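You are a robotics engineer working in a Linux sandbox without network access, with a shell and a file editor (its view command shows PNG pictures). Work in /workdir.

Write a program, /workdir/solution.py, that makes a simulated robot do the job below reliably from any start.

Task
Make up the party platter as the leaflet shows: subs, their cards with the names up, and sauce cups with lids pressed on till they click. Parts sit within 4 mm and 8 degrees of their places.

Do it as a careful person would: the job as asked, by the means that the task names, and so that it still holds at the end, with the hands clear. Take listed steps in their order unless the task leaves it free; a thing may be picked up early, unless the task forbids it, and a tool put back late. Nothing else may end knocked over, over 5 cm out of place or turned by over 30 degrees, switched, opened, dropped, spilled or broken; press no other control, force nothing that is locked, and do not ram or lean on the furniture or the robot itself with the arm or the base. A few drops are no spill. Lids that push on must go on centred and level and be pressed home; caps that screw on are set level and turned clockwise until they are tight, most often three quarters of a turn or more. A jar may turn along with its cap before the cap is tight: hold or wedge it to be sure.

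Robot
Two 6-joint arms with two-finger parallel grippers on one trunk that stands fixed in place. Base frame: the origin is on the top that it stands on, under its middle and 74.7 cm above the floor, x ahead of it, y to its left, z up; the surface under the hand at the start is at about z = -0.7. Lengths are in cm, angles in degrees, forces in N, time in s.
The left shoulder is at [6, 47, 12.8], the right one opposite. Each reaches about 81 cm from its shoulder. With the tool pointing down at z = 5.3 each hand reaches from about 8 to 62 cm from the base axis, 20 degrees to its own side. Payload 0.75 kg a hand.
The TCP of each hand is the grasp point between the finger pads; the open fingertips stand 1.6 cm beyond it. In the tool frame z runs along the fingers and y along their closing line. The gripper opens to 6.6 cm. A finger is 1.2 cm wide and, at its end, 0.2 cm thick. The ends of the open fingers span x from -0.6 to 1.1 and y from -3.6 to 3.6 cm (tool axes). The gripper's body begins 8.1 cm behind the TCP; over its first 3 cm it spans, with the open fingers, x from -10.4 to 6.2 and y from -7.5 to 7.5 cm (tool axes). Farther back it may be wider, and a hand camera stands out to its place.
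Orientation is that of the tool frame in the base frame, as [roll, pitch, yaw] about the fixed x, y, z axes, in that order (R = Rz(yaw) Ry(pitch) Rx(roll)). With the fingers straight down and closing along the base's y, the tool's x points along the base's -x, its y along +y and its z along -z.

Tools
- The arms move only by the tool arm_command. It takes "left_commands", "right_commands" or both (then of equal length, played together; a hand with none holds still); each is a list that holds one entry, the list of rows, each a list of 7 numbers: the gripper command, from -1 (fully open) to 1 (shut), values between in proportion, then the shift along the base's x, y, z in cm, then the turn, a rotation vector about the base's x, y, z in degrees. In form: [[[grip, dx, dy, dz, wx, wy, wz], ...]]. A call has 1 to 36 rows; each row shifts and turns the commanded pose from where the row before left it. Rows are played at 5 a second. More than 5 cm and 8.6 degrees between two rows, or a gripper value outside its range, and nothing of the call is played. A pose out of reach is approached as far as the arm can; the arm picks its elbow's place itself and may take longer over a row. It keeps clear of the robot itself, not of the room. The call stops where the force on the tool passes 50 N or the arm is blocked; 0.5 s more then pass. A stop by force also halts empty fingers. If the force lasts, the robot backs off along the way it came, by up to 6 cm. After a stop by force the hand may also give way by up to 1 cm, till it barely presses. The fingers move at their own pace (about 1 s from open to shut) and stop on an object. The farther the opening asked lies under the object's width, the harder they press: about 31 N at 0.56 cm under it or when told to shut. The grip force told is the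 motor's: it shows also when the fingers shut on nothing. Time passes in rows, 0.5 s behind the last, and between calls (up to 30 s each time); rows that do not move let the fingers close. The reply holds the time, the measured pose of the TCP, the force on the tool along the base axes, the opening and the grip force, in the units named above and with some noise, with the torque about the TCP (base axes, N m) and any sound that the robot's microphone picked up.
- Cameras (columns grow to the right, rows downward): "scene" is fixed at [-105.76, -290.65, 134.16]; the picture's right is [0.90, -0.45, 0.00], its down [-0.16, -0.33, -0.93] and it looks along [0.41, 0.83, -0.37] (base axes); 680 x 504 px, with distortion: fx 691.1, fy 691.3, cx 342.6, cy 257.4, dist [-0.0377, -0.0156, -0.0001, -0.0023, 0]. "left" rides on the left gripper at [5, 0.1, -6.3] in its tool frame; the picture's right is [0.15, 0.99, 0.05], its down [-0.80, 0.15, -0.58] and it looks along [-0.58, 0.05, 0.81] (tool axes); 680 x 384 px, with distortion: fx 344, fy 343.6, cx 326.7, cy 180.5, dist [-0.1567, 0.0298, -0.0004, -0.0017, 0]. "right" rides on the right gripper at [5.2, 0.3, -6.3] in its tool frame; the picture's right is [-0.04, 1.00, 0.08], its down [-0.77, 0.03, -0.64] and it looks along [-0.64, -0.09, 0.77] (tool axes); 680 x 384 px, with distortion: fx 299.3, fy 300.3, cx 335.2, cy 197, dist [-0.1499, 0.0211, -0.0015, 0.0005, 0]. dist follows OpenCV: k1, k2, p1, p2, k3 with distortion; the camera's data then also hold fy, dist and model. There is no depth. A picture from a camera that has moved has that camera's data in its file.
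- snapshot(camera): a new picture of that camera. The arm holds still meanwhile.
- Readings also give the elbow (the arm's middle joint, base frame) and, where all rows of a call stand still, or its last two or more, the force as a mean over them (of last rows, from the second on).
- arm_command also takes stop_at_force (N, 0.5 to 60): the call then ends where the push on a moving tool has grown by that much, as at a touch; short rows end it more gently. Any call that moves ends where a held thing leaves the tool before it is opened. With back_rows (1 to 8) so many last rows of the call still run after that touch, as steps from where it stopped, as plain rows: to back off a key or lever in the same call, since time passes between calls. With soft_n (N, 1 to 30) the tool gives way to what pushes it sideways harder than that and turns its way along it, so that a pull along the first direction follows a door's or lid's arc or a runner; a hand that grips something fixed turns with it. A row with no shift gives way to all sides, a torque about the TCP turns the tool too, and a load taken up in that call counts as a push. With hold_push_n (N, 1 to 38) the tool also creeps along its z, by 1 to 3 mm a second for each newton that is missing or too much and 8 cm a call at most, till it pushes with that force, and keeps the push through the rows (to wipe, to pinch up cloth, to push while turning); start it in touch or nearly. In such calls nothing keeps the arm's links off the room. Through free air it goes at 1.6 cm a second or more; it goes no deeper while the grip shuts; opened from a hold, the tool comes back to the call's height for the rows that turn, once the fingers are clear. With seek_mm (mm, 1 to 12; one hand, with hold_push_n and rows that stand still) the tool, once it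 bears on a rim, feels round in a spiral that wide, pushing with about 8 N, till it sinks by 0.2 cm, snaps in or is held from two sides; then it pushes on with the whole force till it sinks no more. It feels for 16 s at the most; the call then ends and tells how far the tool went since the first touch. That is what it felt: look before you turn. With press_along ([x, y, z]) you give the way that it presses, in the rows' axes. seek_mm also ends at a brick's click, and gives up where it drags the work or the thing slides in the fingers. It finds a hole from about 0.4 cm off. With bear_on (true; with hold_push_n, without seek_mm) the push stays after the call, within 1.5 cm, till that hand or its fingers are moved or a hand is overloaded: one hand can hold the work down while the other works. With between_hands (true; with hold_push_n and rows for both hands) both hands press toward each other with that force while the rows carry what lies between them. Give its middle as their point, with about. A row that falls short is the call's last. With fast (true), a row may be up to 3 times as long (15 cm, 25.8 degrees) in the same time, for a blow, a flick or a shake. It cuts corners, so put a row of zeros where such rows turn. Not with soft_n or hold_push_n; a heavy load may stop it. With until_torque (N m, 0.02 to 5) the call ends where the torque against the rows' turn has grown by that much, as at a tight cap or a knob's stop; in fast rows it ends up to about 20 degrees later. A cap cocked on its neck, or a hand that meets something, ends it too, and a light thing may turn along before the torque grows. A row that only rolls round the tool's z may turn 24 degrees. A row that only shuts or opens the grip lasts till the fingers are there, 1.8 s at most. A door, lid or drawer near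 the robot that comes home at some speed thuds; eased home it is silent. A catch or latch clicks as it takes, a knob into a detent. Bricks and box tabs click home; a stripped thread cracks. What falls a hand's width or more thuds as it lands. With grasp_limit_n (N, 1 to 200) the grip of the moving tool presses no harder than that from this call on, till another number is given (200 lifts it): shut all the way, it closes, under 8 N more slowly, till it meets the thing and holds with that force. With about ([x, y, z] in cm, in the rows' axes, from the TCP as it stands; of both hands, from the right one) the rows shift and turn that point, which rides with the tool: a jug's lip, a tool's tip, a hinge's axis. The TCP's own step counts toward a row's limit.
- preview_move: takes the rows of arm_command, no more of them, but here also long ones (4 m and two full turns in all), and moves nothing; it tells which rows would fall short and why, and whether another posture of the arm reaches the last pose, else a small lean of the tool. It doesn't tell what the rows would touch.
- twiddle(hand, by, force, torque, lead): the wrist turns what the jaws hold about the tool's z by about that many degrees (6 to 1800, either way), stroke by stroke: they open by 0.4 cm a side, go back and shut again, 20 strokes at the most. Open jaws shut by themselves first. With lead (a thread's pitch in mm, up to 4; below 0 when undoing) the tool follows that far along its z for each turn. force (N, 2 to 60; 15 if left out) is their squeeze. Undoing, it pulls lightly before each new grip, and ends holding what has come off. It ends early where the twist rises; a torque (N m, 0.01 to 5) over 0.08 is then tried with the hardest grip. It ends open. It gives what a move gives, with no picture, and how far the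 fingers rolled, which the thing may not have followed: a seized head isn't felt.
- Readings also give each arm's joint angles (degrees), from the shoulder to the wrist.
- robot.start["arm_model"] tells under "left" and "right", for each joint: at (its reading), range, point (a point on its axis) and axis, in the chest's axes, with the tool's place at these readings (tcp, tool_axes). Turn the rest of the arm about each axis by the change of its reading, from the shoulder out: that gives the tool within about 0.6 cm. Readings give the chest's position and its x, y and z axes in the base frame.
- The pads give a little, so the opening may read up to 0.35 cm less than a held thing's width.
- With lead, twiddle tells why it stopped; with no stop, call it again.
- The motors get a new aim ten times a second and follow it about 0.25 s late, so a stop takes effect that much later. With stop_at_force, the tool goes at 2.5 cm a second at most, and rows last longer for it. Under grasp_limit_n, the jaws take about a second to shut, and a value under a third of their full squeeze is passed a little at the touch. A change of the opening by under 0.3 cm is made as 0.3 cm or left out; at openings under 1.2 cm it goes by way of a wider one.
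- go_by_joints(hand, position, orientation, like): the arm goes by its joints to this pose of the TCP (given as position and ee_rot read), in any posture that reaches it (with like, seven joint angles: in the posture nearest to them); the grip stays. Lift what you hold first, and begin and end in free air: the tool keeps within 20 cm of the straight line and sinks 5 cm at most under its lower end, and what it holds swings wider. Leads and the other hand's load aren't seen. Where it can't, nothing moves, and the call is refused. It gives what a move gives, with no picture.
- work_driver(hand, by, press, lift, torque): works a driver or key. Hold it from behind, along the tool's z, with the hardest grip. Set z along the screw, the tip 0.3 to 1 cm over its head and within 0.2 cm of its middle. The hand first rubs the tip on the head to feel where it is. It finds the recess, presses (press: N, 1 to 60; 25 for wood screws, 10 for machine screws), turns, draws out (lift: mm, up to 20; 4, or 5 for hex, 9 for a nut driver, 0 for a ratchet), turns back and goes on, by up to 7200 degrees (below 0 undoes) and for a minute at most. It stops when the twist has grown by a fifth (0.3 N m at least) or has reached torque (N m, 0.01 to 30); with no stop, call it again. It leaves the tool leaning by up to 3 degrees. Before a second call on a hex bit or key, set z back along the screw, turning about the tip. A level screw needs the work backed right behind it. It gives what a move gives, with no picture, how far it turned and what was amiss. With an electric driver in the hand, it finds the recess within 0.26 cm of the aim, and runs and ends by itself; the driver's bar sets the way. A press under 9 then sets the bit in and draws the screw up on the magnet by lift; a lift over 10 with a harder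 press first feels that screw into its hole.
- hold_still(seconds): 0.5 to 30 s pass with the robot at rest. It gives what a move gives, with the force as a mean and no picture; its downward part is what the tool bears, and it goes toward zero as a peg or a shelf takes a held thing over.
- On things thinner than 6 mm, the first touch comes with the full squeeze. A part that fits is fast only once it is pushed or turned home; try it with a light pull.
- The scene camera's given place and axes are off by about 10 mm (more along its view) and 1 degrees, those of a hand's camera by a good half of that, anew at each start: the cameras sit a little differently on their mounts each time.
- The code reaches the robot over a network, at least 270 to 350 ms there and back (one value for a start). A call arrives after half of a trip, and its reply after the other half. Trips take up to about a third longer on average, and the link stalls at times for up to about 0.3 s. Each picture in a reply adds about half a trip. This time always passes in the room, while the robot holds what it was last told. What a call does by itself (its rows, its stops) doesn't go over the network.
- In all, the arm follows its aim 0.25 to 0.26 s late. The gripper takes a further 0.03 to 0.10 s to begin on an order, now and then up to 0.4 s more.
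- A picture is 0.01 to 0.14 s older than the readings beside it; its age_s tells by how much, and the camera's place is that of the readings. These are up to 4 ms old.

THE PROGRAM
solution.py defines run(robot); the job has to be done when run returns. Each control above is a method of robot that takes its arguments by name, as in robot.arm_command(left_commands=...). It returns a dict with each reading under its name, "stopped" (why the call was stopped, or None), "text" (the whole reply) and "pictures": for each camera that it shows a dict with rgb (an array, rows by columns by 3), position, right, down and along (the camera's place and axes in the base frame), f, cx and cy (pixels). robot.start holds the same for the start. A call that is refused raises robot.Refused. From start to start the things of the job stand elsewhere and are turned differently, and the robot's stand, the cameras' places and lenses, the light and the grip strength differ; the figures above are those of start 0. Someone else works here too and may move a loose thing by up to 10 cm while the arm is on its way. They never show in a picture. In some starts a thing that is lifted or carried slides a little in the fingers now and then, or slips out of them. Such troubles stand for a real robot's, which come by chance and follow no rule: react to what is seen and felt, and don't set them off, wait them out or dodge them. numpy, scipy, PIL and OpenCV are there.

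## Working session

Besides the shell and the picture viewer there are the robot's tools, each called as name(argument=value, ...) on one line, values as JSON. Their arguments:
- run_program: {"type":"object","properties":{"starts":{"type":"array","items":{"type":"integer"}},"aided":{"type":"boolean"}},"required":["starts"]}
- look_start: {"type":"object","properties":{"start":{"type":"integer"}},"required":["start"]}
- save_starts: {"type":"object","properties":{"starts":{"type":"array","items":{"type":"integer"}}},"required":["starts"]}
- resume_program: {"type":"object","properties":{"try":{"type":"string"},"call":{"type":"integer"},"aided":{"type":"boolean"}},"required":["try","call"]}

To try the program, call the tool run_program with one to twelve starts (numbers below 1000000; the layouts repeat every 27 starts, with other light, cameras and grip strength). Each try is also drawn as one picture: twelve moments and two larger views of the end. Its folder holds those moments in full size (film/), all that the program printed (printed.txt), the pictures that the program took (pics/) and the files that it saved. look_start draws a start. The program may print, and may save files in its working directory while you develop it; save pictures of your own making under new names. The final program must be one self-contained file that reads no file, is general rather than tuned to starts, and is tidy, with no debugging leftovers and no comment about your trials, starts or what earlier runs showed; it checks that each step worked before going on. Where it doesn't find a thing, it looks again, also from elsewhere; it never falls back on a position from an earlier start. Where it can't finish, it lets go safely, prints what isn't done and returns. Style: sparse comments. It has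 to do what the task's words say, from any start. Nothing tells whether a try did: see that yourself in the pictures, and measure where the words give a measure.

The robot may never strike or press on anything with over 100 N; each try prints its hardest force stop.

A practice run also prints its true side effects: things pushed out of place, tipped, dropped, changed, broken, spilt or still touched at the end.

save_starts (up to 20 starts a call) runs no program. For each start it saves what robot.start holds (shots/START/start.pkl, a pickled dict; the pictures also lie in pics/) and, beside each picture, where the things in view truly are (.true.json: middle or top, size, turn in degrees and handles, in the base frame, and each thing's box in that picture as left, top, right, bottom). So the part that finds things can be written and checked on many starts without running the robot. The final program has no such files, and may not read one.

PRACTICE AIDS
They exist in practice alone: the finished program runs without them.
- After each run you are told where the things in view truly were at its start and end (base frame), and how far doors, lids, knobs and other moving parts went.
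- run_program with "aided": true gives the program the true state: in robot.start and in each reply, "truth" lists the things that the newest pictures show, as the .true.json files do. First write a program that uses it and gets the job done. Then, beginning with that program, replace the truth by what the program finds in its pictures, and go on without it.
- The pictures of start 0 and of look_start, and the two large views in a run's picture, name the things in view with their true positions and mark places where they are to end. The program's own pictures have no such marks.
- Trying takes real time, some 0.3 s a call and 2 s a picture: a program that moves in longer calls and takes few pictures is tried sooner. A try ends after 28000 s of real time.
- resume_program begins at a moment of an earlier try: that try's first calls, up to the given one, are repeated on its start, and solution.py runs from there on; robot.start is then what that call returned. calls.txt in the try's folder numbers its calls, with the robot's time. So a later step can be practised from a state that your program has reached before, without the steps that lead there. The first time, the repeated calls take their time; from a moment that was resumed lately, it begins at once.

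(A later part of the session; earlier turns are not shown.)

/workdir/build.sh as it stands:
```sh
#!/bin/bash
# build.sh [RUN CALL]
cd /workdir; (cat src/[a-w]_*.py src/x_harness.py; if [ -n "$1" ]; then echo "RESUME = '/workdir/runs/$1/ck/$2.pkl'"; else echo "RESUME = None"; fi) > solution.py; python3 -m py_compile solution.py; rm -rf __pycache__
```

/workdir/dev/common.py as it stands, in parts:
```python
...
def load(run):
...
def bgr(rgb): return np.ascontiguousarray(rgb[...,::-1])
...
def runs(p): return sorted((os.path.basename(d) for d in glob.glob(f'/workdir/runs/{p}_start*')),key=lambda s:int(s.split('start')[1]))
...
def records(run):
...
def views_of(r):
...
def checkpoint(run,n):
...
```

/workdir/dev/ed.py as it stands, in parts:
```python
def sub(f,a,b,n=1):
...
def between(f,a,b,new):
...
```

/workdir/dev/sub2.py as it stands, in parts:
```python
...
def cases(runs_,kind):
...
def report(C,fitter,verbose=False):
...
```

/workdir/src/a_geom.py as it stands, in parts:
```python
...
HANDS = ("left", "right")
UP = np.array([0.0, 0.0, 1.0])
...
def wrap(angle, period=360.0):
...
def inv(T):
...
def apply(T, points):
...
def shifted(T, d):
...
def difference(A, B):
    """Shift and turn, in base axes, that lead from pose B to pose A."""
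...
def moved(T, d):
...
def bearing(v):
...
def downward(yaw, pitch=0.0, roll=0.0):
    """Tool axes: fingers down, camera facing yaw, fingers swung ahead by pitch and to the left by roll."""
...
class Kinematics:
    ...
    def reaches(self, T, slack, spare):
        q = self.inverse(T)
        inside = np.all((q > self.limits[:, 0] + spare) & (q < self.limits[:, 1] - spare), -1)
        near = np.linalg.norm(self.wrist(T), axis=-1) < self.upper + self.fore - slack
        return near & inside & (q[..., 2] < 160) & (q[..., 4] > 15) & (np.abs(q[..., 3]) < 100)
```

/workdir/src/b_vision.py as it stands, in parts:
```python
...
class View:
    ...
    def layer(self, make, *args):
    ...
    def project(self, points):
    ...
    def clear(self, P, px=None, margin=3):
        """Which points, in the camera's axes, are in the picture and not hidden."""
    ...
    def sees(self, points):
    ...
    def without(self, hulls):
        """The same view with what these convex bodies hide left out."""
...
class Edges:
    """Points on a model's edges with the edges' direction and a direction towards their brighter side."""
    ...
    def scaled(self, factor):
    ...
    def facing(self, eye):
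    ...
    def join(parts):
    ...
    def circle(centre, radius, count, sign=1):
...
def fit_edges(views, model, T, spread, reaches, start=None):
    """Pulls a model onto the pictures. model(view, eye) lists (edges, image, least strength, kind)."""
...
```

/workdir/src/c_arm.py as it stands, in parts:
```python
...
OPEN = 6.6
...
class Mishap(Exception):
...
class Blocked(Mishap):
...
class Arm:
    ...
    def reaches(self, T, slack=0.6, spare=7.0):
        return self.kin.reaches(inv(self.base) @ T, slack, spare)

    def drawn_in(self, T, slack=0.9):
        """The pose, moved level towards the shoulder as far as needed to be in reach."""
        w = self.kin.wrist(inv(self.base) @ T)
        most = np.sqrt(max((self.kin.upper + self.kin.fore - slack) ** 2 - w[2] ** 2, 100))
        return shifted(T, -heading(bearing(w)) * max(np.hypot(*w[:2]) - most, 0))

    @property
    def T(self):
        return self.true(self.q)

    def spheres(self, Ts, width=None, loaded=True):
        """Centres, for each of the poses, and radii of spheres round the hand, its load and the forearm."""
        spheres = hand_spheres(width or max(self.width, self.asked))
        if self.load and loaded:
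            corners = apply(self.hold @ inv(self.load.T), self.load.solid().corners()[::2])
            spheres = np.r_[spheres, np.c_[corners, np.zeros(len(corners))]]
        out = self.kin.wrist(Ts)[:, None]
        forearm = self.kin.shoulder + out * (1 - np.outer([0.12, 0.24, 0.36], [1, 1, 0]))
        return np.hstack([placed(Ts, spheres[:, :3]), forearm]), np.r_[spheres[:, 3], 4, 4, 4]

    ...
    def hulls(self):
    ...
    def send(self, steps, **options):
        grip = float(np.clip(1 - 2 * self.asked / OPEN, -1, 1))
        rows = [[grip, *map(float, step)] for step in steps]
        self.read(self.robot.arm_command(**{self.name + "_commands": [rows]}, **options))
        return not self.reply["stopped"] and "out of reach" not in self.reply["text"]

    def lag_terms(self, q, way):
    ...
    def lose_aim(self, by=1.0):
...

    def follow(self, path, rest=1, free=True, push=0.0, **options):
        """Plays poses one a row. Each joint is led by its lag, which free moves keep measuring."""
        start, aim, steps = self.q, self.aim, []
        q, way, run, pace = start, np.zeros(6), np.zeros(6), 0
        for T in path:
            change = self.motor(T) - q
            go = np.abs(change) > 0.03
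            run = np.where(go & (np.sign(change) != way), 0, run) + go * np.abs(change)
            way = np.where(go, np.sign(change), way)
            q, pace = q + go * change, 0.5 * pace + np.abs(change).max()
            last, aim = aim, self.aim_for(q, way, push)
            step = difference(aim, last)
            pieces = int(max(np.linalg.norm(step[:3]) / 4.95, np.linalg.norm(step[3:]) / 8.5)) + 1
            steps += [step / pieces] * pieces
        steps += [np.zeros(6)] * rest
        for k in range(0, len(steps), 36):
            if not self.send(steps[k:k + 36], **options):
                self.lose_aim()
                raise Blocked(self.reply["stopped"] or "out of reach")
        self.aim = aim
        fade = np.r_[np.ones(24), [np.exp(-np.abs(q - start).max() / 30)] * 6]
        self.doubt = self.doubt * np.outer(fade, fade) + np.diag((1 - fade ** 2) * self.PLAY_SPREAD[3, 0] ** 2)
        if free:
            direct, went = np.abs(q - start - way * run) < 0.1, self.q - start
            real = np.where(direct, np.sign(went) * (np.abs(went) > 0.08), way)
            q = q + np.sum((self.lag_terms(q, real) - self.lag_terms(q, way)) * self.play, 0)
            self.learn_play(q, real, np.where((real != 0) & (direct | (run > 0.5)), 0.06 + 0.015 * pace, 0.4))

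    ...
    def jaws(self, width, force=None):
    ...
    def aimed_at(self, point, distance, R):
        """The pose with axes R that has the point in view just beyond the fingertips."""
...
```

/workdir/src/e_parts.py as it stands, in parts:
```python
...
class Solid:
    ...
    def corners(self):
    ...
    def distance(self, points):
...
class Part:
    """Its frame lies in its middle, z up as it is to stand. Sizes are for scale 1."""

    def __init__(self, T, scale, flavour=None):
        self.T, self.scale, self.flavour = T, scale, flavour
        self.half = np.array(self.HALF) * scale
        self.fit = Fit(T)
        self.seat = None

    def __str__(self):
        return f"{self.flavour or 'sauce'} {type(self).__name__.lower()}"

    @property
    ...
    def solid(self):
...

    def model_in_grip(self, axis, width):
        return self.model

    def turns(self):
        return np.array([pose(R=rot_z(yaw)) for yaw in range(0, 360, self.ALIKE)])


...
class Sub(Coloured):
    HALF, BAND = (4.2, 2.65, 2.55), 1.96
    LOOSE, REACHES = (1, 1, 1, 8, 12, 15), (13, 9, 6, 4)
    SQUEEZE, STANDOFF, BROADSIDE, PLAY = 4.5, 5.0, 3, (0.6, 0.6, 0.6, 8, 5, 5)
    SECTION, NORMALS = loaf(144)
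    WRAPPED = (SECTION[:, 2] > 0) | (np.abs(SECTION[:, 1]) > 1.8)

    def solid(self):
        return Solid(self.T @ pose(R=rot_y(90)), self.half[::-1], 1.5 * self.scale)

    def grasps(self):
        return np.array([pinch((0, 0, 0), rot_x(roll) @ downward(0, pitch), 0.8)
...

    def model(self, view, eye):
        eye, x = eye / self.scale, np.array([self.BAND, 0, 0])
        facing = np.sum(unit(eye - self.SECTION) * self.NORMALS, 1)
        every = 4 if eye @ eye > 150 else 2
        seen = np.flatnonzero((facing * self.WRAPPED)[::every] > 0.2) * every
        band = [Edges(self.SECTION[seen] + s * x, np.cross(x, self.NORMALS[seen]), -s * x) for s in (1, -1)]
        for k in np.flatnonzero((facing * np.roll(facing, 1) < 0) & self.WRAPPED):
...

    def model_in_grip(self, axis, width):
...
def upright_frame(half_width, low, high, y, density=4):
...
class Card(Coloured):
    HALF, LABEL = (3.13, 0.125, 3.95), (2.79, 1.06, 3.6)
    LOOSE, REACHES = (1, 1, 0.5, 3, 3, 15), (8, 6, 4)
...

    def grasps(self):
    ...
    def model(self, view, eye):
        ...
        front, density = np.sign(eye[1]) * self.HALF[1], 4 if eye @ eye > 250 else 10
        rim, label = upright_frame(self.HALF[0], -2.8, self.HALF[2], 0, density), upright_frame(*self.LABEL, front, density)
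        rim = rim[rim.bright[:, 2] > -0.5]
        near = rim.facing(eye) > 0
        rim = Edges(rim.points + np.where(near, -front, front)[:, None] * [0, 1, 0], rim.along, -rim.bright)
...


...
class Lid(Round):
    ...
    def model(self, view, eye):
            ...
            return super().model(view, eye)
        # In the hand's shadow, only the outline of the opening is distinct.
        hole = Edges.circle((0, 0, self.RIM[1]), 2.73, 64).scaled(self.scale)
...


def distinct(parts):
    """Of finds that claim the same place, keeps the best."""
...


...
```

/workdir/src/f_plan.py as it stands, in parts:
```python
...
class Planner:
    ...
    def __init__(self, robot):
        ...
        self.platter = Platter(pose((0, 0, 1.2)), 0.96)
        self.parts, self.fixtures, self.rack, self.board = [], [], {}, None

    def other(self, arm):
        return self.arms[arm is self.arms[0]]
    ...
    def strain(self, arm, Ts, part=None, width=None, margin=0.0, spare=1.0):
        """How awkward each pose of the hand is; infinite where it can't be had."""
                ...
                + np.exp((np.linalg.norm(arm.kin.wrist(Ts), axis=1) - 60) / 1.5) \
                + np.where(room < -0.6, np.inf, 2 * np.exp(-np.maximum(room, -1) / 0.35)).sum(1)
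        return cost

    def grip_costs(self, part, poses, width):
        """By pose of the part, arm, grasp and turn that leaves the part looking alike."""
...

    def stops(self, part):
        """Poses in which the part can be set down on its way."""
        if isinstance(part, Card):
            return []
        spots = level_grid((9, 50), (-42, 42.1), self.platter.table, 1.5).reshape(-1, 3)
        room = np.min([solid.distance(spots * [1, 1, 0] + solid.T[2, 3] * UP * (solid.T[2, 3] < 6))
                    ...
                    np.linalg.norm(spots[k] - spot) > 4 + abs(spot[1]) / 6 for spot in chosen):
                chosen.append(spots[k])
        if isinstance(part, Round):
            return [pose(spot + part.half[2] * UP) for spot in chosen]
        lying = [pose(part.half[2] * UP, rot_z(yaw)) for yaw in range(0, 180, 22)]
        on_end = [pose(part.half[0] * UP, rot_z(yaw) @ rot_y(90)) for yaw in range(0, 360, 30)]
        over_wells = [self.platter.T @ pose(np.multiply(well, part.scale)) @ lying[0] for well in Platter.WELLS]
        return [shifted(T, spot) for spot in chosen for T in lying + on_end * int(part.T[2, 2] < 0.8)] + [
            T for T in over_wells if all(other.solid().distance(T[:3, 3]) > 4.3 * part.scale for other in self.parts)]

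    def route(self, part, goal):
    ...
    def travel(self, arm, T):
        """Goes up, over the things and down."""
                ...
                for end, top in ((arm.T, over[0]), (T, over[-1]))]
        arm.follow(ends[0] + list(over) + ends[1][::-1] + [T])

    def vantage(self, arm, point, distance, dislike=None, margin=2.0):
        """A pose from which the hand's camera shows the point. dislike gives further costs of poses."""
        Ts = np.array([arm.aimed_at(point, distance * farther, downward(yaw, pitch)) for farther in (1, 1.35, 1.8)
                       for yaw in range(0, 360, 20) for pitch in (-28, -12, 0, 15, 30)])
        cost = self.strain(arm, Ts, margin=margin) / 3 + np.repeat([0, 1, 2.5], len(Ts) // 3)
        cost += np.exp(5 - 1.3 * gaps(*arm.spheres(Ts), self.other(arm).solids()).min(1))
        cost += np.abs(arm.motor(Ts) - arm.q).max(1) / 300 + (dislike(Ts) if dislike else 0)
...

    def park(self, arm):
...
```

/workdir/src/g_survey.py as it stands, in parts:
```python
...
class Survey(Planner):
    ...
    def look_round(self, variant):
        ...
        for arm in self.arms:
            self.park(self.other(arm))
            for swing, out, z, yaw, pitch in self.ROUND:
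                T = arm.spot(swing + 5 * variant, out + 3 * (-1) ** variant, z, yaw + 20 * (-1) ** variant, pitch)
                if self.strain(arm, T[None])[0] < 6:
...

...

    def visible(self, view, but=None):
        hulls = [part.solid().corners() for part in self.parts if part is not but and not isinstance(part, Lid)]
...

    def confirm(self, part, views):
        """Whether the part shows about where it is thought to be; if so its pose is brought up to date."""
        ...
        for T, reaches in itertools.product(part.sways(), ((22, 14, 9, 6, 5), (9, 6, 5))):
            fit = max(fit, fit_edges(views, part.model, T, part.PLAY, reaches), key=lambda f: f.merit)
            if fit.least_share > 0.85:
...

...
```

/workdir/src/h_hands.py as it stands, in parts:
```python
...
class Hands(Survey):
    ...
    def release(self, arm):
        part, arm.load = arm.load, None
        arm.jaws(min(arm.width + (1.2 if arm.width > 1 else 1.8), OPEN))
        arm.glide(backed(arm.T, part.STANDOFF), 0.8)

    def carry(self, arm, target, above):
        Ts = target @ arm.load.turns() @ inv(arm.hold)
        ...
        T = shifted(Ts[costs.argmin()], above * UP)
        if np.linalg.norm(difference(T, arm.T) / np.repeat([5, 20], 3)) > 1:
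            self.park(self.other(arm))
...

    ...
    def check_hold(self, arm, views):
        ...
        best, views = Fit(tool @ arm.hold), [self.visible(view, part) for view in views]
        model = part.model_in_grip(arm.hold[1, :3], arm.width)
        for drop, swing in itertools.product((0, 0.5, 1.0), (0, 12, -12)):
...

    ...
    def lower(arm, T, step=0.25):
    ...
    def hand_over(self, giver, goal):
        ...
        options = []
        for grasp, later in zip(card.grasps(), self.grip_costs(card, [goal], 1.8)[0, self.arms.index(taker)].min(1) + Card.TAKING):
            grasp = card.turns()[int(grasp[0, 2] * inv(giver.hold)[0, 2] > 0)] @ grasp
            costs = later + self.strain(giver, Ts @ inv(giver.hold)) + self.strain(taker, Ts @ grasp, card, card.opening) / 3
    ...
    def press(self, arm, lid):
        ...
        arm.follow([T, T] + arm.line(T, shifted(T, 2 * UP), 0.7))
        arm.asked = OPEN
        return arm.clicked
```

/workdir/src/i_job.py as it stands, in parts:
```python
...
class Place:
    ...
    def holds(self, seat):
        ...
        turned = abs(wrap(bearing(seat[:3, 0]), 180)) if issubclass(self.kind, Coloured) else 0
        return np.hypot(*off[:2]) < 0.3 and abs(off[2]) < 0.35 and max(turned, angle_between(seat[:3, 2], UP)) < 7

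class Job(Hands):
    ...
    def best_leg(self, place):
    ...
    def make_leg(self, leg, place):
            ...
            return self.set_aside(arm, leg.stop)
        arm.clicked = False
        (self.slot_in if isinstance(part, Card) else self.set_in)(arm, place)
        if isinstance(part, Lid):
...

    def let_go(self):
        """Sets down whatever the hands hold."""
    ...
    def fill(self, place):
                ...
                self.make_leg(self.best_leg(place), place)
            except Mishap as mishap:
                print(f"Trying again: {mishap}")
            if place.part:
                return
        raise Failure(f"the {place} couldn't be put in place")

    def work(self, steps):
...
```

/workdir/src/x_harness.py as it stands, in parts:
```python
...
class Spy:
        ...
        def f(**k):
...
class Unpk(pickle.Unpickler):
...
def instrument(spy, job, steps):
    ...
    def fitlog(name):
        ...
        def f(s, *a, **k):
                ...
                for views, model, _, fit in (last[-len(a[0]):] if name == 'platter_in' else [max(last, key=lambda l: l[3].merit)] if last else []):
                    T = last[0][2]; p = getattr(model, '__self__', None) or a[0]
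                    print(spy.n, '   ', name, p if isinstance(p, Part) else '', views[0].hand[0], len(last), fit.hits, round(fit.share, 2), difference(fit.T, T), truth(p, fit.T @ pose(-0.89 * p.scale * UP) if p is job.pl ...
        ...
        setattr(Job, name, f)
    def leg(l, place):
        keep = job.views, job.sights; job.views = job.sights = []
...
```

```bash
cd /workdir/runs && grep -v "platter_in" 026_start6/out.txt | awk '$1>=334 || /Trying/' | sed -n '3,42p' | cut -c1-140; echo; grep -v "platter_in" 026_start2/out.txt | awk '$1>=440 || /Trying/' | sed -n '3,18p' | cut -c1-140; echo; grep -B4 -m1 "between the fingers" 026_start5/out.txt | cut -c1-140;  grep -B3 -m1 "card sits" 026_start5/out.txt | cut -c1-140
```

```text
Trying again: the veggie sub sits askew
334     confirm veggie sub r 1 74 0.88 [-0.23 -0.05 -0.11 -1.41  3.01  0.77] | err [ 0.16 -0.09 -0.02] yaw 2 tilt 3/0
334 make_leg == ham card right cost 7.7 last False at [ 42.76 -35.96   3.55] lean 45 t 667.4
337     confirm ham card r 1 77 1.0 [ 0.01 -0.02  0.    0.04  0.07  0.32] | err [ 0.55 -0.11  0.05] yaw 1 tilt 1/0
339     confirm ham card r 1 126 1.0 [-0.03  0.   -0.04 -0.54  1.19 -0.71] | err [ 0.53 -0.11  0.02] yaw 0 tilt 1/0
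342       move 6 [-0.    0.12  0.1  -0.24  0.27 -0.03] F [0. 1. 2.] 
344 hand_over 
348     check_hold ham card r 1 102 0.83 [-0.01 -0.03 -0.02 -0.53  0.15  0.16] | err [-0.13 -0.37 -0.  ] yaw 1 tilt 0/0
352     confirm ham card l 1 122 0.85 [ 0.22 -0.03 -0.    1.37 -0.49 -0.95] | err [ 0.09 -0.4  -0.01] yaw 0 tilt 1/0
355       move 6 [ 0.04  0.08  0.17  0.19 -0.11 -0.09] F [-0. -1.  2.] 
356 release w 0.11
365     check_hold ham card l 1 87 1.0 [ 0.12  0.23  0.24  1.55 -3.47 -0.08] | err [0.02 0.17 0.14] yaw 1 tilt 4/0
367       move 6 [ 0.06 -0.03  0.12  0.08 -0.24  0.03] F [ 1. -1.  2.] 
368       move 13 [-0.02  0.03  0.06  0.17 -0.14 -0.15] F [-4.  4.  0.] 
369       move 4 [-0.04  0.16  0.04  0.2   0.22  0.11] F [-5.  5.  2.] 
371     check_hold ham card l 1 84 0.95 [-0.15  0.15 -0.28 -0.27  0.25  0.18] | err [-0.2   0.28 -0.09] yaw 1 tilt 1/5
376     check_hold ham card l 1 90 0.98 [ 0.17 -0.13  0.29  1.94 -0.21 -0.59] | err [0.06 0.16 0.2 ] yaw 1 tilt 2/4
380       move 6 [ 0.05  0.03  0.13  0.14 -0.1   0.09] F [ 1. -0.  2.] 
381       move 13 [-0.06  0.05 -0.04 -0.12 -0.18  0.23] F [-4.  4.  0.] 
382       move 4 [ 0.02  0.14  0.12 -0.03 -0.06  0.23] F [-5.  6.  2.] 
384     check_hold ham card l 1 89 0.96 [-0.24  0.23 -0.29 -1.1   0.65  0.12] | err [-0.19  0.31 -0.16] yaw 1 tilt 2/5
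390     check_hold ham card l 1 128 0.89 [ 0.07 -0.35  0.34 -0.88  2.29  0.14] | err [-0.14  0.06  0.2 ] yaw 1 tilt 2/4
394       move 6 [ 0.07 -0.06  0.79 -0.42 -0.44  0.2 ] F [-3.  2.  7.] 
398       move 6 [ 0.09 -0.06  0.78 -0.76 -0.26  0.16] F [-1.  1.  7.] 
402       move 6 [ 0.09 -0.16  0.76 -0.75 -0.46  0.26] F [-0.  1.  6.] 
406       move 6 [ 0.17 -0.16  0.8  -0.75 -0.49  0.03] F [-2.  2.  8.] 
410       move 6 [ 0.22 -0.14  0.77 -0.63 -0.56  0.37] F [-2.  3.  8.] 
414       move 6 [ 0.18 -0.2   0.79 -0.76 -0.51  0.04] F [-2.  3.  8.] 
418       move 6 [ 0.17 -0.14  0.76 -0.59 -0.44  0.25] F [-1.  0.  7.] 
423     check_hold ham card l 1 86 0.98 [ 0.17  0.12 -0.13  3.68 -2.73 -0.35] | err [0.01 0.1  0.05] yaw 0 tilt 4/2
427       move 6 [ 0.13 -0.18  0.65 -0.7  -0.48  0.07] F [0. 1. 5.] 
431       move 6 [ 0.11 -0.07  0.28 -0.09  0.05  0.3 ] F [ 1. -0.  2.] 
435       move 6 [ 0.18 -0.08  0.65 -0.71 -0.32  0.11] F [-0.  0.  5.] 
439       move 6 [ 0.03 -0.11  0.2  -0.17  0.2   0.12] F [ 0. -1.  2.] 
440       move 13 [ 0.02 -0.12  0.1  -0.08 -0.14 -0.04] F [-5.  4.  1.] 
441       move 4 [-0.08 -0.    0.06  0.13  0.25 -0.28] F [-5.  5.  2.] 
443     check_hold ham card l 1 86 0.96 [-0.14  0.15 -0.18 -2.38 -0.47  0.16] | err [-0.14  0.29 -0.14] yaw 1 tilt 2/6
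449     check_hold ham card l 1 84 0.98 [ 0.14 -0.17  0.2   1.74  0.44  0.04] | err [0.09 0.15 0.08] yaw 1 tilt 2/4
453       move 6 [-0.02 -0.12  0.65 -0.44 -0.03  0.04] F [-0.  0.  6.] 
457       move 6 [-0.04 -0.11  0.62 -0.35 -0.21  0.01] F [-1.  0.  5.] 

Trying again: the veggie sub sits askew
443     check_hold turkey card r 1 105 0.9 [ 0.    0.09 -0.13  1.05 -0.11  0.48] | err [-0.01 -0.04 -0.09] yaw 0 tilt 1/1
447       move 6 [-0.02  0.03 -0.06  0.13  0.18 -0.13] F [8. 8. 0.] 
448       move 13 [ 0.   -0.08 -0.21 -0.55  0.23  0.17] F [ 7.  7. -0.] 
449       move 4 [-0.05  0.04 -0.14 -0.29  0.1   0.18] F [ 7.  7. -0.] 
451     check_hold turkey card r 1 104 0.92 [ 0.04  0.05  0.13  0.91 -0.48 -0.28] | err [-0.08 -0.03 -0.01] yaw 0 tilt 1/0
451 release w 0.14
455     confirm turkey card r 6 155 0.92 [ 0.04  0.1  -0.03 -0.02 -0.97 -0.2 ] | err [-0.1   0.    0.01] yaw 0 tilt 1/1
455 make_leg == veggie card right cost 0.2 last True at [ 41.21 -37.62   3.48] lean 1 t 877.7
458     confirm veggie card r 1 182 1.0 [ 0.04  0.02 -0.02  0.31 -1.38 -0.3 ] | err [-0.03 -0.03 -0.15] yaw -0 tilt 0/0
460     confirm veggie card r 1 260 0.89 [-0.03  0.01  0.02 -0.17  0.02 -0.41] | err [-0.06 -0.02 -0.13] yaw -1 tilt 0/0
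462       move 6 [-0.01  0.07  0.03  0.05  0.01 -0.17] F [0. 0. 2.] 
Trying again: there is nowhere to look from
466 make_leg == veggie card right cost 0.1 last True at [ 45.09 -21.9    6.08] lean 0 t 905.1
468     confirm veggie card r 6 127 0.7 [-0.71 -0.29 -0.86  1.68 -4.83  1.39] | err [-1.09 -0.22  1.62] yaw 1 tilt 5/5
470     confirm veggie card r 3 240 0.98 [ 1.01  0.15 -1.7  -1.26  9.89 -1.08] | err [-0.08 -0.07 -0.08] yaw -1 tilt 5/5

618       move 1 [-0.02 -0.04 -0.02 -0.07  0.02 -0.02] F [-1. -4. 11.] 10
619 make_leg == lid of the honey mustard cup right cost 1.0 last True at [ 55.51 -27.     0.06] lean 0 t 1256.7
622     confirm sauce lid r 1 47 0.98 [ 0.02 -0.02 -0.09  0.05  0.21  0.  ] 
624     confirm sauce lid r 2 72 0.64 [-0.03  0.04  0.03 -0.17  0.28  0.  ] 
Trying again: the sauce lid isn't between the fingers
371     platter_in  r 7 46 0.6 [ 0.02  0.16  0.04 -0.14 -0.11  0.94] | err [0.03 0.09 0.04] yaw 1 tilt 0/0
371     platter_in  l 7 11 1.0 [ 0.03  0.12  0.05  0.   -0.1   0.68] | err [0.03 0.05 0.05] yaw 1 tilt 0/0
371     confirm veggie card r 3 235 0.98 [ 0.29  0.04 -0.1   0.24  4.9   0.23] | err [0.05 0.04 0.05] yaw 0 tilt 5/5
Trying again: the veggie card sits askew
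```

```bash
cd /workdir/dev && cat > /tmp/z.py <<'EOF'
from common import *
for run,n,k,pt in (('026_start1',109,1,(38.6,27.7,4.9)),('026_start2',455,0,(45.1,-21.9,6)),('026_start6',334,0,(53.5,-12,6))):
    job,steps,_=checkpoint(run,n); arm=job.arms[k]; pt=np.array(pt); print(np.hypot(*(pt-arm.kin.shoulder)[:2]))
    for d in (19,26,34,42,50):
        G=[(y,p) for y in range(0,360,20) for p in (-45,-28,-12,0,15,30,45,55)]
        Ts=np.array([arm.aimed_at(pt,d,downward(y,p)) for y,p in G]); ok=arm.reaches(Ts,.9,10); c=job.strain(arm,Ts,margin=2)
        print(d,ok.sum(),[(int(wrap(G[i][0]-bearing(pt-arm.kin.shoulder))),G[i][1],round(float(c[i]),1)) for i in np.flatnonzero(ok)][:14])
print(arm.kin.limits.T, arm.kin.hand)
EOF
python3 - < /tmp/z.py; cd ..;  python3 dev/mont.py /tmp/m.png 2 1 runs/026_start5/ov/0622_confirm.jpg runs/026_start5/ov/0624_confirm.jpg runs/026_start6/ov/0370_check_hold.jpg runs/026_start6/ov/0371_check_hold.jpg
```

```text
81.51284622683715
19 2 [(-6, 55, 6.4), (13, 55, 6.5)]
26 7 [(-26, 45, inf), (-26, 55, 6.5), (-6, 45, 4.5), (-6, 55, 6.3), (13, 45, 4.6), (13, 55, 6.4), (33, 55, 6.7)]
34 8 [(-26, 45, 5.1), (-26, 55, inf), (-6, 30, inf), (-6, 45, 4.5), (13, 45, 4.5), (13, 55, 6.4), (33, 45, 4.7), (33, 55, 7.3)]
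42 9 [(-26, 45, inf), (-26, 55, inf), (-6, 30, 2.2), (-6, 45, 4.5), (13, 30, 2.3), (13, 45, 4.5), (13, 55, 6.5), (33, 45, 4.6), (33, 55, 6.5)]
50 10 [(-26, 45, inf), (-26, 55, inf), (-6, 30, 2.2), (-6, 45, 4.5), (-6, 55, 6.5), (13, 30, 2.2), (13, 45, 4.5), (13, 55, 6.5), (33, 45, 4.6), (33, 55, 6.5)]
79.22627152655866
19 5 [(-19, 45, inf), (-19, 55, 8.1), (0, 45, 4.7), (0, 55, inf), (20, 55, 6.5)]
26 7 [(-39, 55, 6.8), (-19, 45, 4.5), (-19, 55, 6.4), (0, 45, 4.5), (20, 45, 4.6), (20, 55, 6.4), (40, 55, inf)]
34 9 [(-39, 45, inf), (-39, 55, 6.5), (-19, 45, 4.5), (-19, 55, 6.4), (0, 30, inf), (0, 45, 4.5), (20, 45, 4.5), (20, 55, 6.5), (40, 55, inf)]
42 12 [(-39, 45, inf), (-39, 55, 6.5), (-19, 30, inf), (-19, 45, 4.5), (-19, 55, 6.5), (0, 30, 2.2), (0, 45, 4.5), (20, 30, inf), (20, 45, 4.6), (20, 55, 6.5), (40, 45, inf), (40, 55, inf)]
50 12 [(-39, 45, inf), (-39, 55, 6.5), (-19, 30, inf), (-19, 45, 4.5), (-19, 55, 6.5), (0, 30, 2.2), (0, 45, 4.5), (20, 30, inf), (20, 45, 6.8), (20, 55, inf), (40, 45, inf), (40, 55, inf)]
75.78054697612046
19 9 [(171, -45, 2.8), (-168, -45, 2.7), (-28, 45, 4.7), (-28, 55, 6.4), (-8, 45, 4.5), (-8, 55, 6.4), (11, 45, 4.5), (11, 55, 6.4), (31, 55, 6.5)]
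26 12 [(171, -45, 2.7), (-168, -45, 2.6), (-48, 55, 15.0), (-28, 45, 4.6), (-28, 55, 6.5), (-8, 30, 2.4), (-8, 45, 4.5), (11, 30, inf), (11, 45, 4.5), (11, 55, 6.4), (31, 45, 4.7), (31, 55, 6.5)]
34 14 [(171, -45, inf), (-168, -45, inf), (-48, 45, inf), (-48, 55, 16.4), (-28, 30, inf), (-28, 45, 4.6), (-28, 55, 6.5), (-8, 30, 2.2), (-8, 45, 4.5), (11, 30, 2.3), (11, 45, 4.5), (11, 55, 6.5), (31, 45, 4.6), (31, 55, 6.5)]
42 12 [(-48, 45, 4.9), (-48, 55, 6.5), (-28, 30, 2.3), (-28, 45, 4.6), (-28, 55, 6.5), (-8, 30, 2.1), (-8, 45, 4.5), (11, 30, 2.2), (11, 45, 4.5), (11, 55, 6.5), (31, 45, 7.3), (31, 55, inf)]
50 13 [(-48, 45, inf), (-48, 55, 6.5), (-28, 30, 2.3), (-28, 45, 4.6), (-28, 55, 6.5), (-8, 30, 2.1), (-8, 45, 4.5), (-8, 55, 6.4), (11, 30, 2.2), (11, 45, 4.5), (11, 55, 6.5), (31, 45, inf), (31, 55, inf)]
[[-175. -104.    2. -175. -105. -175.]
 [ 175.   70.  178.  175.  126.  175.]] 19.97486921108621
```

View /tmp/m.png

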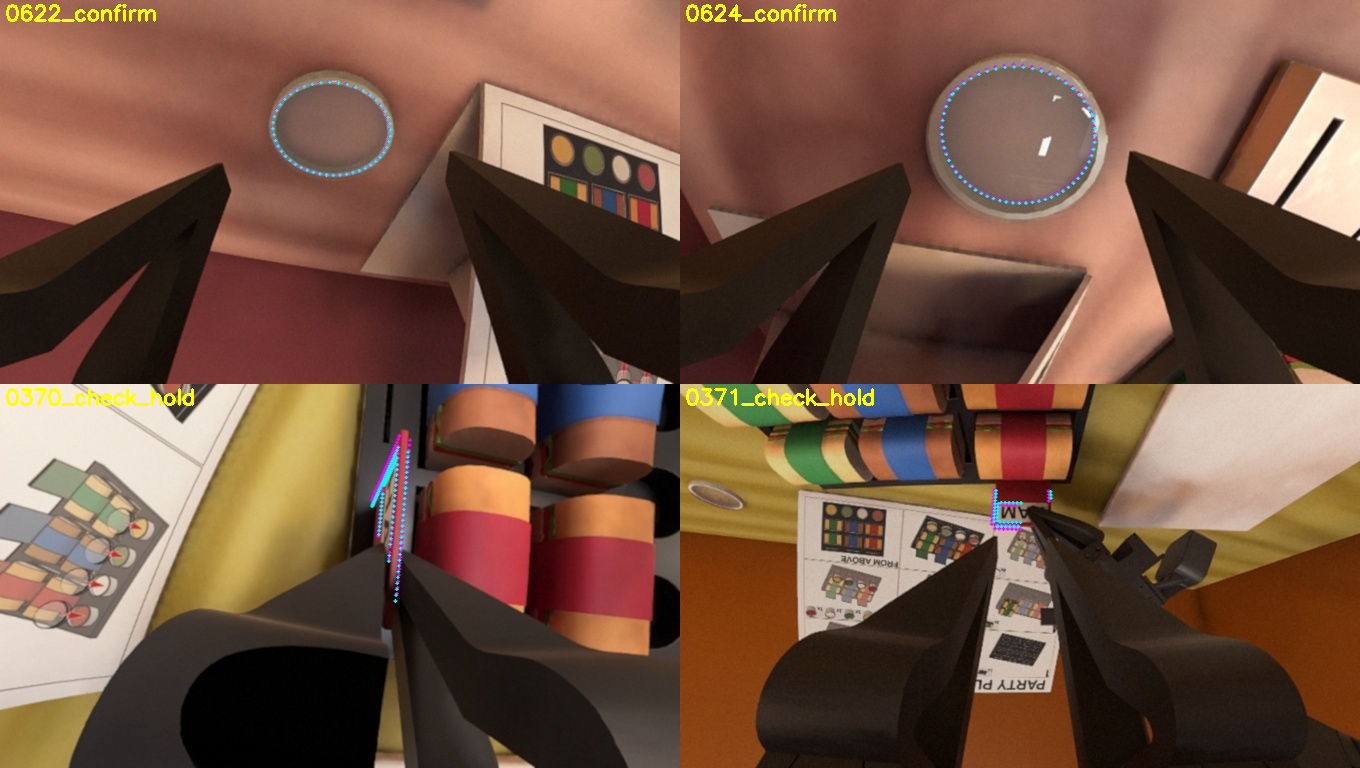

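```bash
cd /workdir/dev && cat > /tmp/z.py <<'EOF'
from sub2 import *
C=cases(runs('026')+['023_start0'],Card)
report(C,lambda r:r['fit'])
F=lambda r:fit_edges(r['V'],r['part'].model,r['fit'].T,(.5,.5,.5,5,5,5),(9,6,5,4))
E=report(C,F)
tiles=[]
for r in [r for r in C if r['run']=='026_start6'][:2]+[C[3],C[12]]:
    p=r['part']; f=F(r); print(r['run'],r['n'],E[[x is r for x in C].index(True)],r['t']['tilt'],f.T[2,:3]*57.3)
    for v in r['V']:
        c=v.project(apply(f.T,[0,0,1.5])); h=int(5*v.f[0]/np.linalg.norm(v.T[:3,3]-f.T[:3,3])); k=175/h
        M=np.array([[k,0,175-k*c[0]],[0,k,175-k*c[1]]]); im=cv2.warpAffine(bgr(v.rgb),M,(350,350),flags=cv2.INTER_CUBIC)
        for T,col in ((f.T,(255,255,0)),):
          for e,*_ in p.model(v,apply(inv(T),v.T[:3,3])):
            P=apply(T,e.points)[::2]
            for q in v.project(P)[v.sees(P)]: cv2.circle(im,tuple(np.round((M@[*q,1])*8).astype(int)),8,col,-1,cv2.LINE_AA,3)
        tiles.append(im)
cv2.imwrite('/tmp/m.png',np.vstack([np.hstack(tiles[i::2]) for i in (0,1)]))
def greyish(rgb): return 300*(rgb.min(2)+3)/(rgb.max(2)+10)-30
rows=[]
for run in ('025_start0','026_start5'):
  for r in records(run):
    p=r['part']
    if isinstance(p,Lid) and r['n']<640:
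        v=views_of(r)[0]; T=r['fit'].T; eye=apply(inv(T),v.T[:3,3])
        if eye@eye>130: continue
        hole=p.model(v,eye)[0][0]; out=Edges.circle((0,0,.28),3.0,64,-1).scaled(p.scale); out.points[out.facing(eye)<0,2]=-p.half[2]
        top=Edges.circle((0,0,.28),3.0,64,-1).scaled(p.scale)
        rows.append([r['name']=='confirm']+[fit_edges([v],lambda v,e:[(E_,L,th,'step')],T,(.1,.1,.1,1,1,.01),(6,5)).share for E_ in (hole,out,top) for L,th in ((v.layer(pale),3+v.grain),(v.layer(greyish),8+3*v.grain))])
print(np.array(rows))
EOF
python3 - < /tmp/z.py
```

```text
45 mean [-0.03 -0.02 -0.   -0.05  0.16  0.94] std [0.13 0.15 0.09 0.47 0.76 0.08] max [0.36 0.39 0.42 1.72 3.7  1.  ]
45 mean [-0.04  0.02 -0.01  0.04  0.06  0.92] std [0.12 0.16 0.09 0.48 0.64 0.1 ] max [0.42 0.39 0.5  2.17 2.88 1.  ]
026_start6 365 [0.19 0.18 0.01 0.41 2.88 0.98] 0 [ 0.41  2.88 57.23]
026_start6 371 [ 0.02 -0.21 -0.06 -0.   -0.    0.93] 5 [-0.68 -2.64 57.23]
026_start2 410 [-0.01  0.02 -0.03  0.13  0.    0.97] 1 [ 0.13 -0.   57.3 ]
026_start5 339 [-0.21 -0.02  0.02  0.49 -1.37  0.98] 1 [ 0.49  1.37 57.28]
[[1.   0.94 0.73 0.95 0.84 0.91 0.77]
 [0.   0.91 0.52 0.7  0.66 0.72 0.64]
 [1.   0.94 0.77 0.83 0.8  0.86 0.73]
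 [0.   0.98 0.19 0.86 0.83 0.8  0.86]
 [1.   0.88 0.77 0.8  0.88 0.75 0.83]
 [0.   0.89 0.23 0.88 0.78 0.83 0.8 ]
 [1.   0.81 0.66 0.92 0.91 0.95 0.95]
 [0.   0.94 0.22 0.85 0.74 0.78 0.75]
 [1.   0.64 0.38 1.   0.98 0.97 0.98]
 [0.   0.75 0.22 0.54 0.54 0.57 0.44]
 [1.   0.69 0.38 0.91 0.83 1.   1.  ]
 [0.   0.94 0.   0.9  0.87 0.81 0.83]
 [0.   0.91 0.11 0.93 0.85 0.86 0.85]
 [1.   0.55 0.39 0.8  0.73 1.   0.95]
 [0.   0.91 0.17 0.97 0.98 0.9  0.93]
 [1.   0.52 0.12 0.8  0.62 0.92 0.89]
 [1.   0.42 0.11 0.84 0.61 0.91 0.86]
 [1.   0.58 0.11 0.75 0.59 0.92 0.86]
 [1.   0.44 0.14 0.8  0.62 0.91 0.88]]
```

View /tmp/m.png

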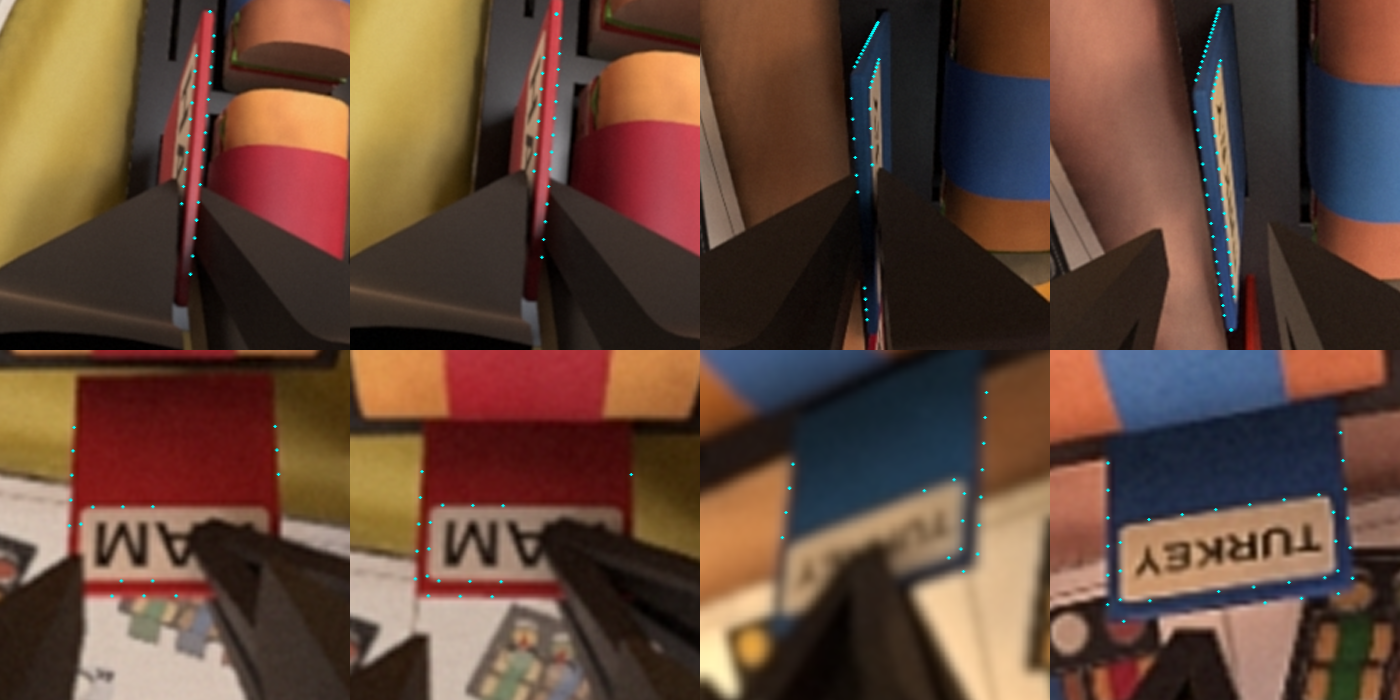

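```bash
cd /workdir/dev && python3 - <<'EOF'
from ed import *
sub('a_geom.py','''        return near & inside & (q''','''        body = T[..., :3, 3] - 8 * T[..., :3, 2] - self.shoulder
        off_base = (np.hypot(body[..., 0], body[..., 1]) > 16.8 + slack) | (body[..., 2] > 7)
        return near & inside & off_base & (q''')
sub('c_arm.py','''        return not self.reply["stopped"] and "out of reach" not in self.reply["text"]
''','''        if self.reply["stopped"] or "out of reach" in self.reply["text"]:
            self.lose_aim()
            raise Blocked(self.reply["stopped"] or "out of reach")
''')
sub('c_arm.py','''            if not self.send(steps[k:k + 36], **options):
                self.lose_aim()
                raise Blocked(self.reply["stopped"] or "out of reach")
''','''            self.send(steps[k:k + 36])
''')
sub('c_arm.py','free=True, push=0.0, **options):','free=True, push=0.0):')
sub('e_parts.py','SQUEEZE, STANDOFF, BROADSIDE, PLAY = 4.5, 5.0','SQUEEZE, STANDOFF, BROADSIDE, PLAY = 4.0, 5.0')
sub('e_parts.py','''    def model(self, view, eye):
        eye = eye / self.scale
        front,''','''    def model_in_grip(self, axis, width):
        return lambda view, eye: self.model(view, eye, -4)

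    def model(self, view, eye, lowest=-2.7):
        eye = eye / self.scale
        front,''')
sub('e_parts.py','''        rim, label = upright_frame(self.HALF[0], -2.8, self.HALF[2], 0, density), upright_frame(*self.LABEL, front, density)
        rim = rim[rim.bright[:, 2] > -0.5]
''','''        rim = upright_frame(self.HALF[0], -self.HALF[2], self.HALF[2], 0, density)
        rim, label = rim[rim.points[:, 2] > lowest], upright_frame(*self.LABEL, front, density)
''')
between('e_parts.py',"        # In the hand's shadow",'def distinct(','''        hole = Edges.circle((0, 0, self.RIM[1]), 2.73, 40)
        hole.points[hole.facing(eye / self.scale) < 0, 2] = -self.HALF[2]
        edges = Edges.join([hole, Edges.circle((0, 0, self.RIM[1]), self.HALF[0], 64, -1)])
        return [(edges.scaled(self.scale), view.layer(pale), 3 + view.grain, "step")]


''')
# planner
sub('f_plan.py','''        self.parts, self.fixtures, self.rack, self.board = [], [], {}, None
''','''        self.parts, self.fixtures, self.rack, self.board = [], [], {}, None
        self.failed_at = []
''')
sub('f_plan.py','''2 * np.exp(-np.maximum(room, -1) / 0.35)).sum(1)
''','''2 * np.exp(-np.maximum(room, -1) / 0.35)).sum(1) \\
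                + sum(1.5 * np.exp(-np.sum(((Ts - T) / [0.3, 0.3, 0.3, 10]) ** 2, (1, 2))) for T in self.failed_at)
''')
sub('f_plan.py','''        arm.follow(ends[0] + list(over) + ends[1][::-1] + [T])
''','''        path = [P for P in ends[0] + list(over) + ends[1][::-1] if np.linalg.norm(difference(P, T)) > 0.5]
        arm.follow(path + [moved(path[-1], share * difference(T, path[-1])) for share in (0.5, 0.8, 0.94, 1)])
''')
between('f_plan.py','        Ts = np.array([arm.aimed_at(point, distance * farther','        cost += np.exp(5','''        ahead = bearing(point - arm.kin.shoulder)
        Ts = np.array([arm.aimed_at(point, distance * farther, downward(ahead + yaw, pitch))
                       for farther in (1, 1.35, 1.8, 2.3) for yaw in range(-160, 161, 20) for pitch in range(-45, 55, 14)])
        cost = self.strain(arm, Ts, margin=margin) / 3 + np.repeat([0, 1, 2.5, 4], len(Ts) // 4)
''')
sub('g_survey.py','''            self.park(self.other(arm))
        T, cost =''','''            self.park(self.other(arm))
        arm.asked = OPEN
        T, cost =''')
between('g_survey.py','    def visible(','    def confirm(','''    def visible(self, view, part=None):
        solids = [other.solid() for other in self.parts if other is not part and not isinstance(other, Lid)]
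        if part:
            rays = np.linspace(part.solid().corners(), view.T[:3, 3], 30)
            solids = [solid for solid in solids if solid.distance(rays[1:]).min() < 0]
        return view.without([solid.corners() for solid in solids] + self.arms[view.hand == HANDS[0]].hulls())

    def unsunk(self, model, T):
        """The model without the edges that lie down in the platter."""
        platter = self.platter.solid()
        return lambda view, eye: [(edges[platter.distance(apply(T, edges.points)) > 0.1], *rest)
                                  for edges, *rest in model(view, eye)]

''')
sub('g_survey.py','fit_edges(views, part.model, T, part.PLAY, reaches)','fit_edges(views, self.unsunk(part.model, T), T, part.PLAY, reaches)')
sub('h_hands.py','model = part.model_in_grip(arm.hold[1, :3], arm.width)','model = self.unsunk(part.model_in_grip(arm.hold[1, :3], arm.width), part.T)')
sub('i_job.py','''        return np.hypot(*off[:2]) < 0.3 and abs(off[2]) < 0.35 and''','''        return np.hypot(*off[:2]) < self.kind.LEEWAY and abs(off[2]) < 0.45 and''')
sub('i_job.py','''        arm.asked = OPEN
''','')
sub('e_parts.py','''    """Its frame lies in its middle, z up as it is to stand. Sizes are for scale 1."""
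''','''    """Its frame lies in its middle, z up as it is to stand. Sizes are for scale 1."""

    LEEWAY = 0.27
''')
sub('e_parts.py','''    HALF, LABEL = (3.13, 0.125, 3.95), (2.79, 1.06, 3.6)''','''    HALF, LABEL, LEEWAY = (3.13, 0.125, 3.95), (2.79, 1.06, 3.6), 0.7''')
sub('x_harness.py',"p = getattr(model, '__self__', None) or a[0]","p = job.platter if name == 'platter_in' else getattr(a[0], 'load', a[0])")
sub('x_harness.py',"    def leg(l, place):","    def leg(l, place, *_):")
sub('i_job.py','''                print(f"Trying again: {mishap}")
            if place.part:
                return
''','''                print(f"Trying again: {mishap}")
                self.failed_at += [arm.T for arm in self.arms]
            if place.part:
                return self.failed_at.clear()
''')
EOF
cat plan1.py; cat stock.py
```

```text
from common import *
import multiprocessing as mp, time
cv2.setNumThreads(1)
def one(n):
    j=pickle.load(open(f'/tmp/stock/{n}.pkl','rb')); pl=j.platter; s=pl.scale; t0=time.time(); out=[]
    seat=lambda K,c,dz=0: pl.T@pose((np.array(c)+(K.HALF[2]-pl.DEPTH+dz)*UP)*s)
    steps=[[(Sub,f,seat(Sub,c)) for c in col] for f,col in zip(FLAVOURS,pl.POCKETS)]+[[(Card,f,seat(Card,c)) for f,c in zip(FLAVOURS,pl.SLOTS)]]
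    steps+=[[(Cup,f,seat(Cup,c))] for f,c in zip(SAUCES,pl.WELLS)]+[[(Lid,None,seat(Cup,c,1.85))] for c in pl.WELLS]
    for step in steps:
        while step:
            legs=[min((j.route(p,g) for p in j.parts if isinstance(p,K) and p.flavour==f and p.seat is None),key=lambda l:l.cost) for K,f,g in step[:1]]
            k=np.argmax([l.cost for l in legs]); leg=legs[k]; K,f,g=step.pop(k); p=leg.part; w=K.__name__[:2]+f'{leg.cost:.0f}:'
            for _ in range(5):
                T=p.T@leg.grasp
                w+=leg.arm.name[0].upper()+f'{angle_between(T[:3,2],-UP)*-np.sign(T[2,0]):.0f}'
                if leg.stop is None: w+='H'; break
                if leg.last or leg.cost>99: break
                p.T=leg.stop; w+='w'*int(leg.stop[2,3]>pl.table+4.25*s); leg=j.route(p,g)
            p.T=g; p.seat=1; out.append(w.replace('-0','0'))
    return f'{n} {time.time()-t0:.0f}s '+' '.join(out)
if __name__=='__main__':
    with mp.Pool(2) as pool:
        for o in pool.imap(one,sys.argv[1:] or sorted(int(f[:-4]) for f in os.listdir('/tmp/stock'))): print(o,flush=True)
from common import *
import multiprocessing as mp, time
cv2.setNumThreads(1)
def one(run):
    L,arms,views,pl=world(run); r=type('R',(),{})(); r.start=L['start']
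    j=Survey(r); j.arms,j.views,j.platter=arms,views,pl
    j.leaflet=Leaflet(views,pl); j.fixtures=j.robot_solids()+[j.leaflet.solid()]; j.board=find_board(views,pl,j.leaflet)
    f=f'/tmp/stock/{run.split("start")[1]}.pkl'
    if os.path.exists(f) and not os.environ.get('NEW'): o=pickle.load(open(f,'rb')); j.parts,j.rack=o.parts,o.rack; ok=len(j.parts)
    else: ok=j.count_parts()
    if len(j.parts)<17: print([(str(p),p.at.round()) for p in j.parts])
    grid=level_grid((-15,85),(-90,90),pl.table+1,0.4)
    best=np.full(grid.shape[:2],1e9); im=np.zeros(grid.shape,np.uint8)
    for v in views:
        d=np.linalg.norm((grid-v.T[:3,3])[...,:2],axis=-1)/v.T[2,3]; k=v.sees(grid)&(d<best)
        im[k]=sample(v.rgb,v.project(grid))[k]; best[k]=d[k]
    im=bgr(im[::-1,::-1])
    for s in j.obstacles()+[j.board]:
        P=s.corners(); cv2.polylines(im,[cv2.convexHull(np.c_[(90-P[:,1])/.4,(85-P[:,0])/.4].astype(np.int32))],True,(255,255,0))
    j.views=[]
    for a in j.arms: a.robot=None; a.reply=None
    os.makedirs('/tmp/stock',exist_ok=True); pickle.dump(j,open(f'/tmp/stock/{run.split("start")[1]}.pkl','wb'))
    print(run,ok,flush=True)
    return im
if __name__=='__main__':
    R=[r for r in runs('01[3456]') if r!='014_start9']
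    with mp.Pool(2) as pool: mont(pool.map(one,R),5,'/tmp/m.png',0.75,[r.split('start')[1] for r in R])
```

```bash
cd /workdir/dev && grep -c failed_at ../src/f_plan.py ../src/i_job.py && python3 - <<'EOF'
from ed import *
between('h_hands.py','    def carry(','        if np.linalg.norm(difference(T, arm.T) / np.repeat','''    def way_to_put(self, arm, target):
        """The best pose of the hand that has its load at the target, and its cost."""
        Ts = target @ arm.load.turns() @ inv(arm.hold)
        costs = self.strain(arm, Ts, arm.load, arm.load.opening - 1, spare=0.4)
        return Ts[costs.argmin()], costs.min()

    def carry(self, arm, target, above):
        T, cost = self.way_to_put(arm, target)
        if cost > 60:
            raise Mishap(f"the {arm.load} can't be put down as it is held")
        T = shifted(T, above * UP)
''')
sub('h_hands.py','arm.jaws(min(arm.width + (1.2 if arm.width > 1 else 1.8), OPEN))','arm.jaws(part.opening)')
sub('h_hands.py','''        for grasp, later in zip(card.grasps(), self.grip_costs(card, [goal], 1.8)[0, self.arms.index(taker)].min(1) + Card.TAKING):
''','''        onward = self.grip_costs(card, [goal], 1.8)[0, self.arms.index(taker)].min(1)
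        for grasp, later in zip(card.grasps(), np.minimum(onward + Card.TAKING, 25 + Card.GIVING)):
''')
between('i_job.py','''        arm.clicked = False
''','''        (self.slot_in if''','''        self.deliver(arm, place)

    def deliver(self, arm, place):
        part, arm.clicked = arm.load, False
''')
between('i_job.py','    def let_go(self):','            except Mishap as mishap','''    def let_go(self, arm):
        """Sets down whatever the hand holds."""
        if arm.holding:
            drop = arm.load.solid().corners()[:, 2].min() - self.platter.table
            Ts = np.array([shifted(arm.T, (*(spot - arm.load.at)[:2], -drop)) for spot in self.free_spots(arm.load)])
            costs = self.strain(arm, Ts, arm.load)
            if costs.min() < 60:
                self.park(self.other(arm))
                self.travel(arm, shifted(Ts[costs.argmin()], 1.5 * UP))
                self.lower(arm, Ts[costs.argmin()])
        arm.load = None
        if arm.asked == 0:
            arm.jaws(min(arm.width + 2.5, OPEN))

    def advance(self, place):
        for arm in self.arms:
            if not (arm.holding and isinstance(arm.load, Card)):
                self.let_go(arm)
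        for arm in self.arms:
            if arm.load:
                goal = self.platter.T @ place.T
                return self.deliver(arm if self.way_to_put(arm, goal)[1] < 15 else self.hand_over(arm, goal), place)
        self.make_leg(self.best_leg(place), place)

    def fill(self, place):
        for _ in range(12):
            try:
                self.advance(place)
''')
sub('f_plan.py','''    def stops(self, part):
        """Poses in which the part can be set down on its way."""
        if isinstance(part, Card):
            return []
''','''    def free_spots(self, part):
''')
sub('f_plan.py','''                chosen.append(spots[k])
''','''                chosen.append(spots[k])
        return chosen

    def stops(self, part):
        """Poses in which the part can be set down on its way."""
        if isinstance(part, Card):
            return []
        chosen = self.free_spots(part)
''')
sub('c_arm.py','''    def spheres(self''','''    @property
    def holding(self):
        return self.load is not None and self.width > 0.4 * self.load.half[1]

    def spheres(self''')
EOF
sed -i "s/pl=j.platter; s=pl.scale;/j.failed_at=[]; pl=j.platter; s=pl.scale;/; s/for K,f,g in step\[:1\]\]/for K,f,g in (step if step[0][0] is Card else step[:1])]/" plan1.py; time python3 plan1.py 2>&1 | awk '{o=$1" "$2; for(i=3;i<=NF;i++){split($i,a,":"); c=substr(a[1],3); if(c=="inf"||c+0>=8) o=o" "$i}; print o}'; cd ..; ./build.sh
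```

```text
../src/f_plan.py:2
../src/i_job.py:2
0 1s
1 1s
2 1s
3 0s Ca9:R-45H
4 1s
5 1s
6 1s Ca8:R-44H Ca8:R-45H
7 1s
8 0s Ca8:R-45H
11 1s Su23:L-45R-54
12 0s Ca8:R-45H
13 1s Su8:L-27 Ca8:R-45H
14 1s Ca8:R-45H Ca8:R-45H
15 1s Ca8:R-46H Ca8:R-45H
16 1s
17 1s
18 1s Su8:L-37L0 Ca8:R-45H Ca8:R-45H
19 1s Su11:L-45L0 Ca8:R-45H
20 1s
21 1s
22 2s Su24:L43L-54
24 1s
25 1s
26 1s
27 1s Su20:L-43R-54
77 1s Su20:L37L-54
91 1s Su20:L-46R-54 Ca8:R-45H
real	0m11.746s
user	0m20.674s
sys	0m1.198s
```

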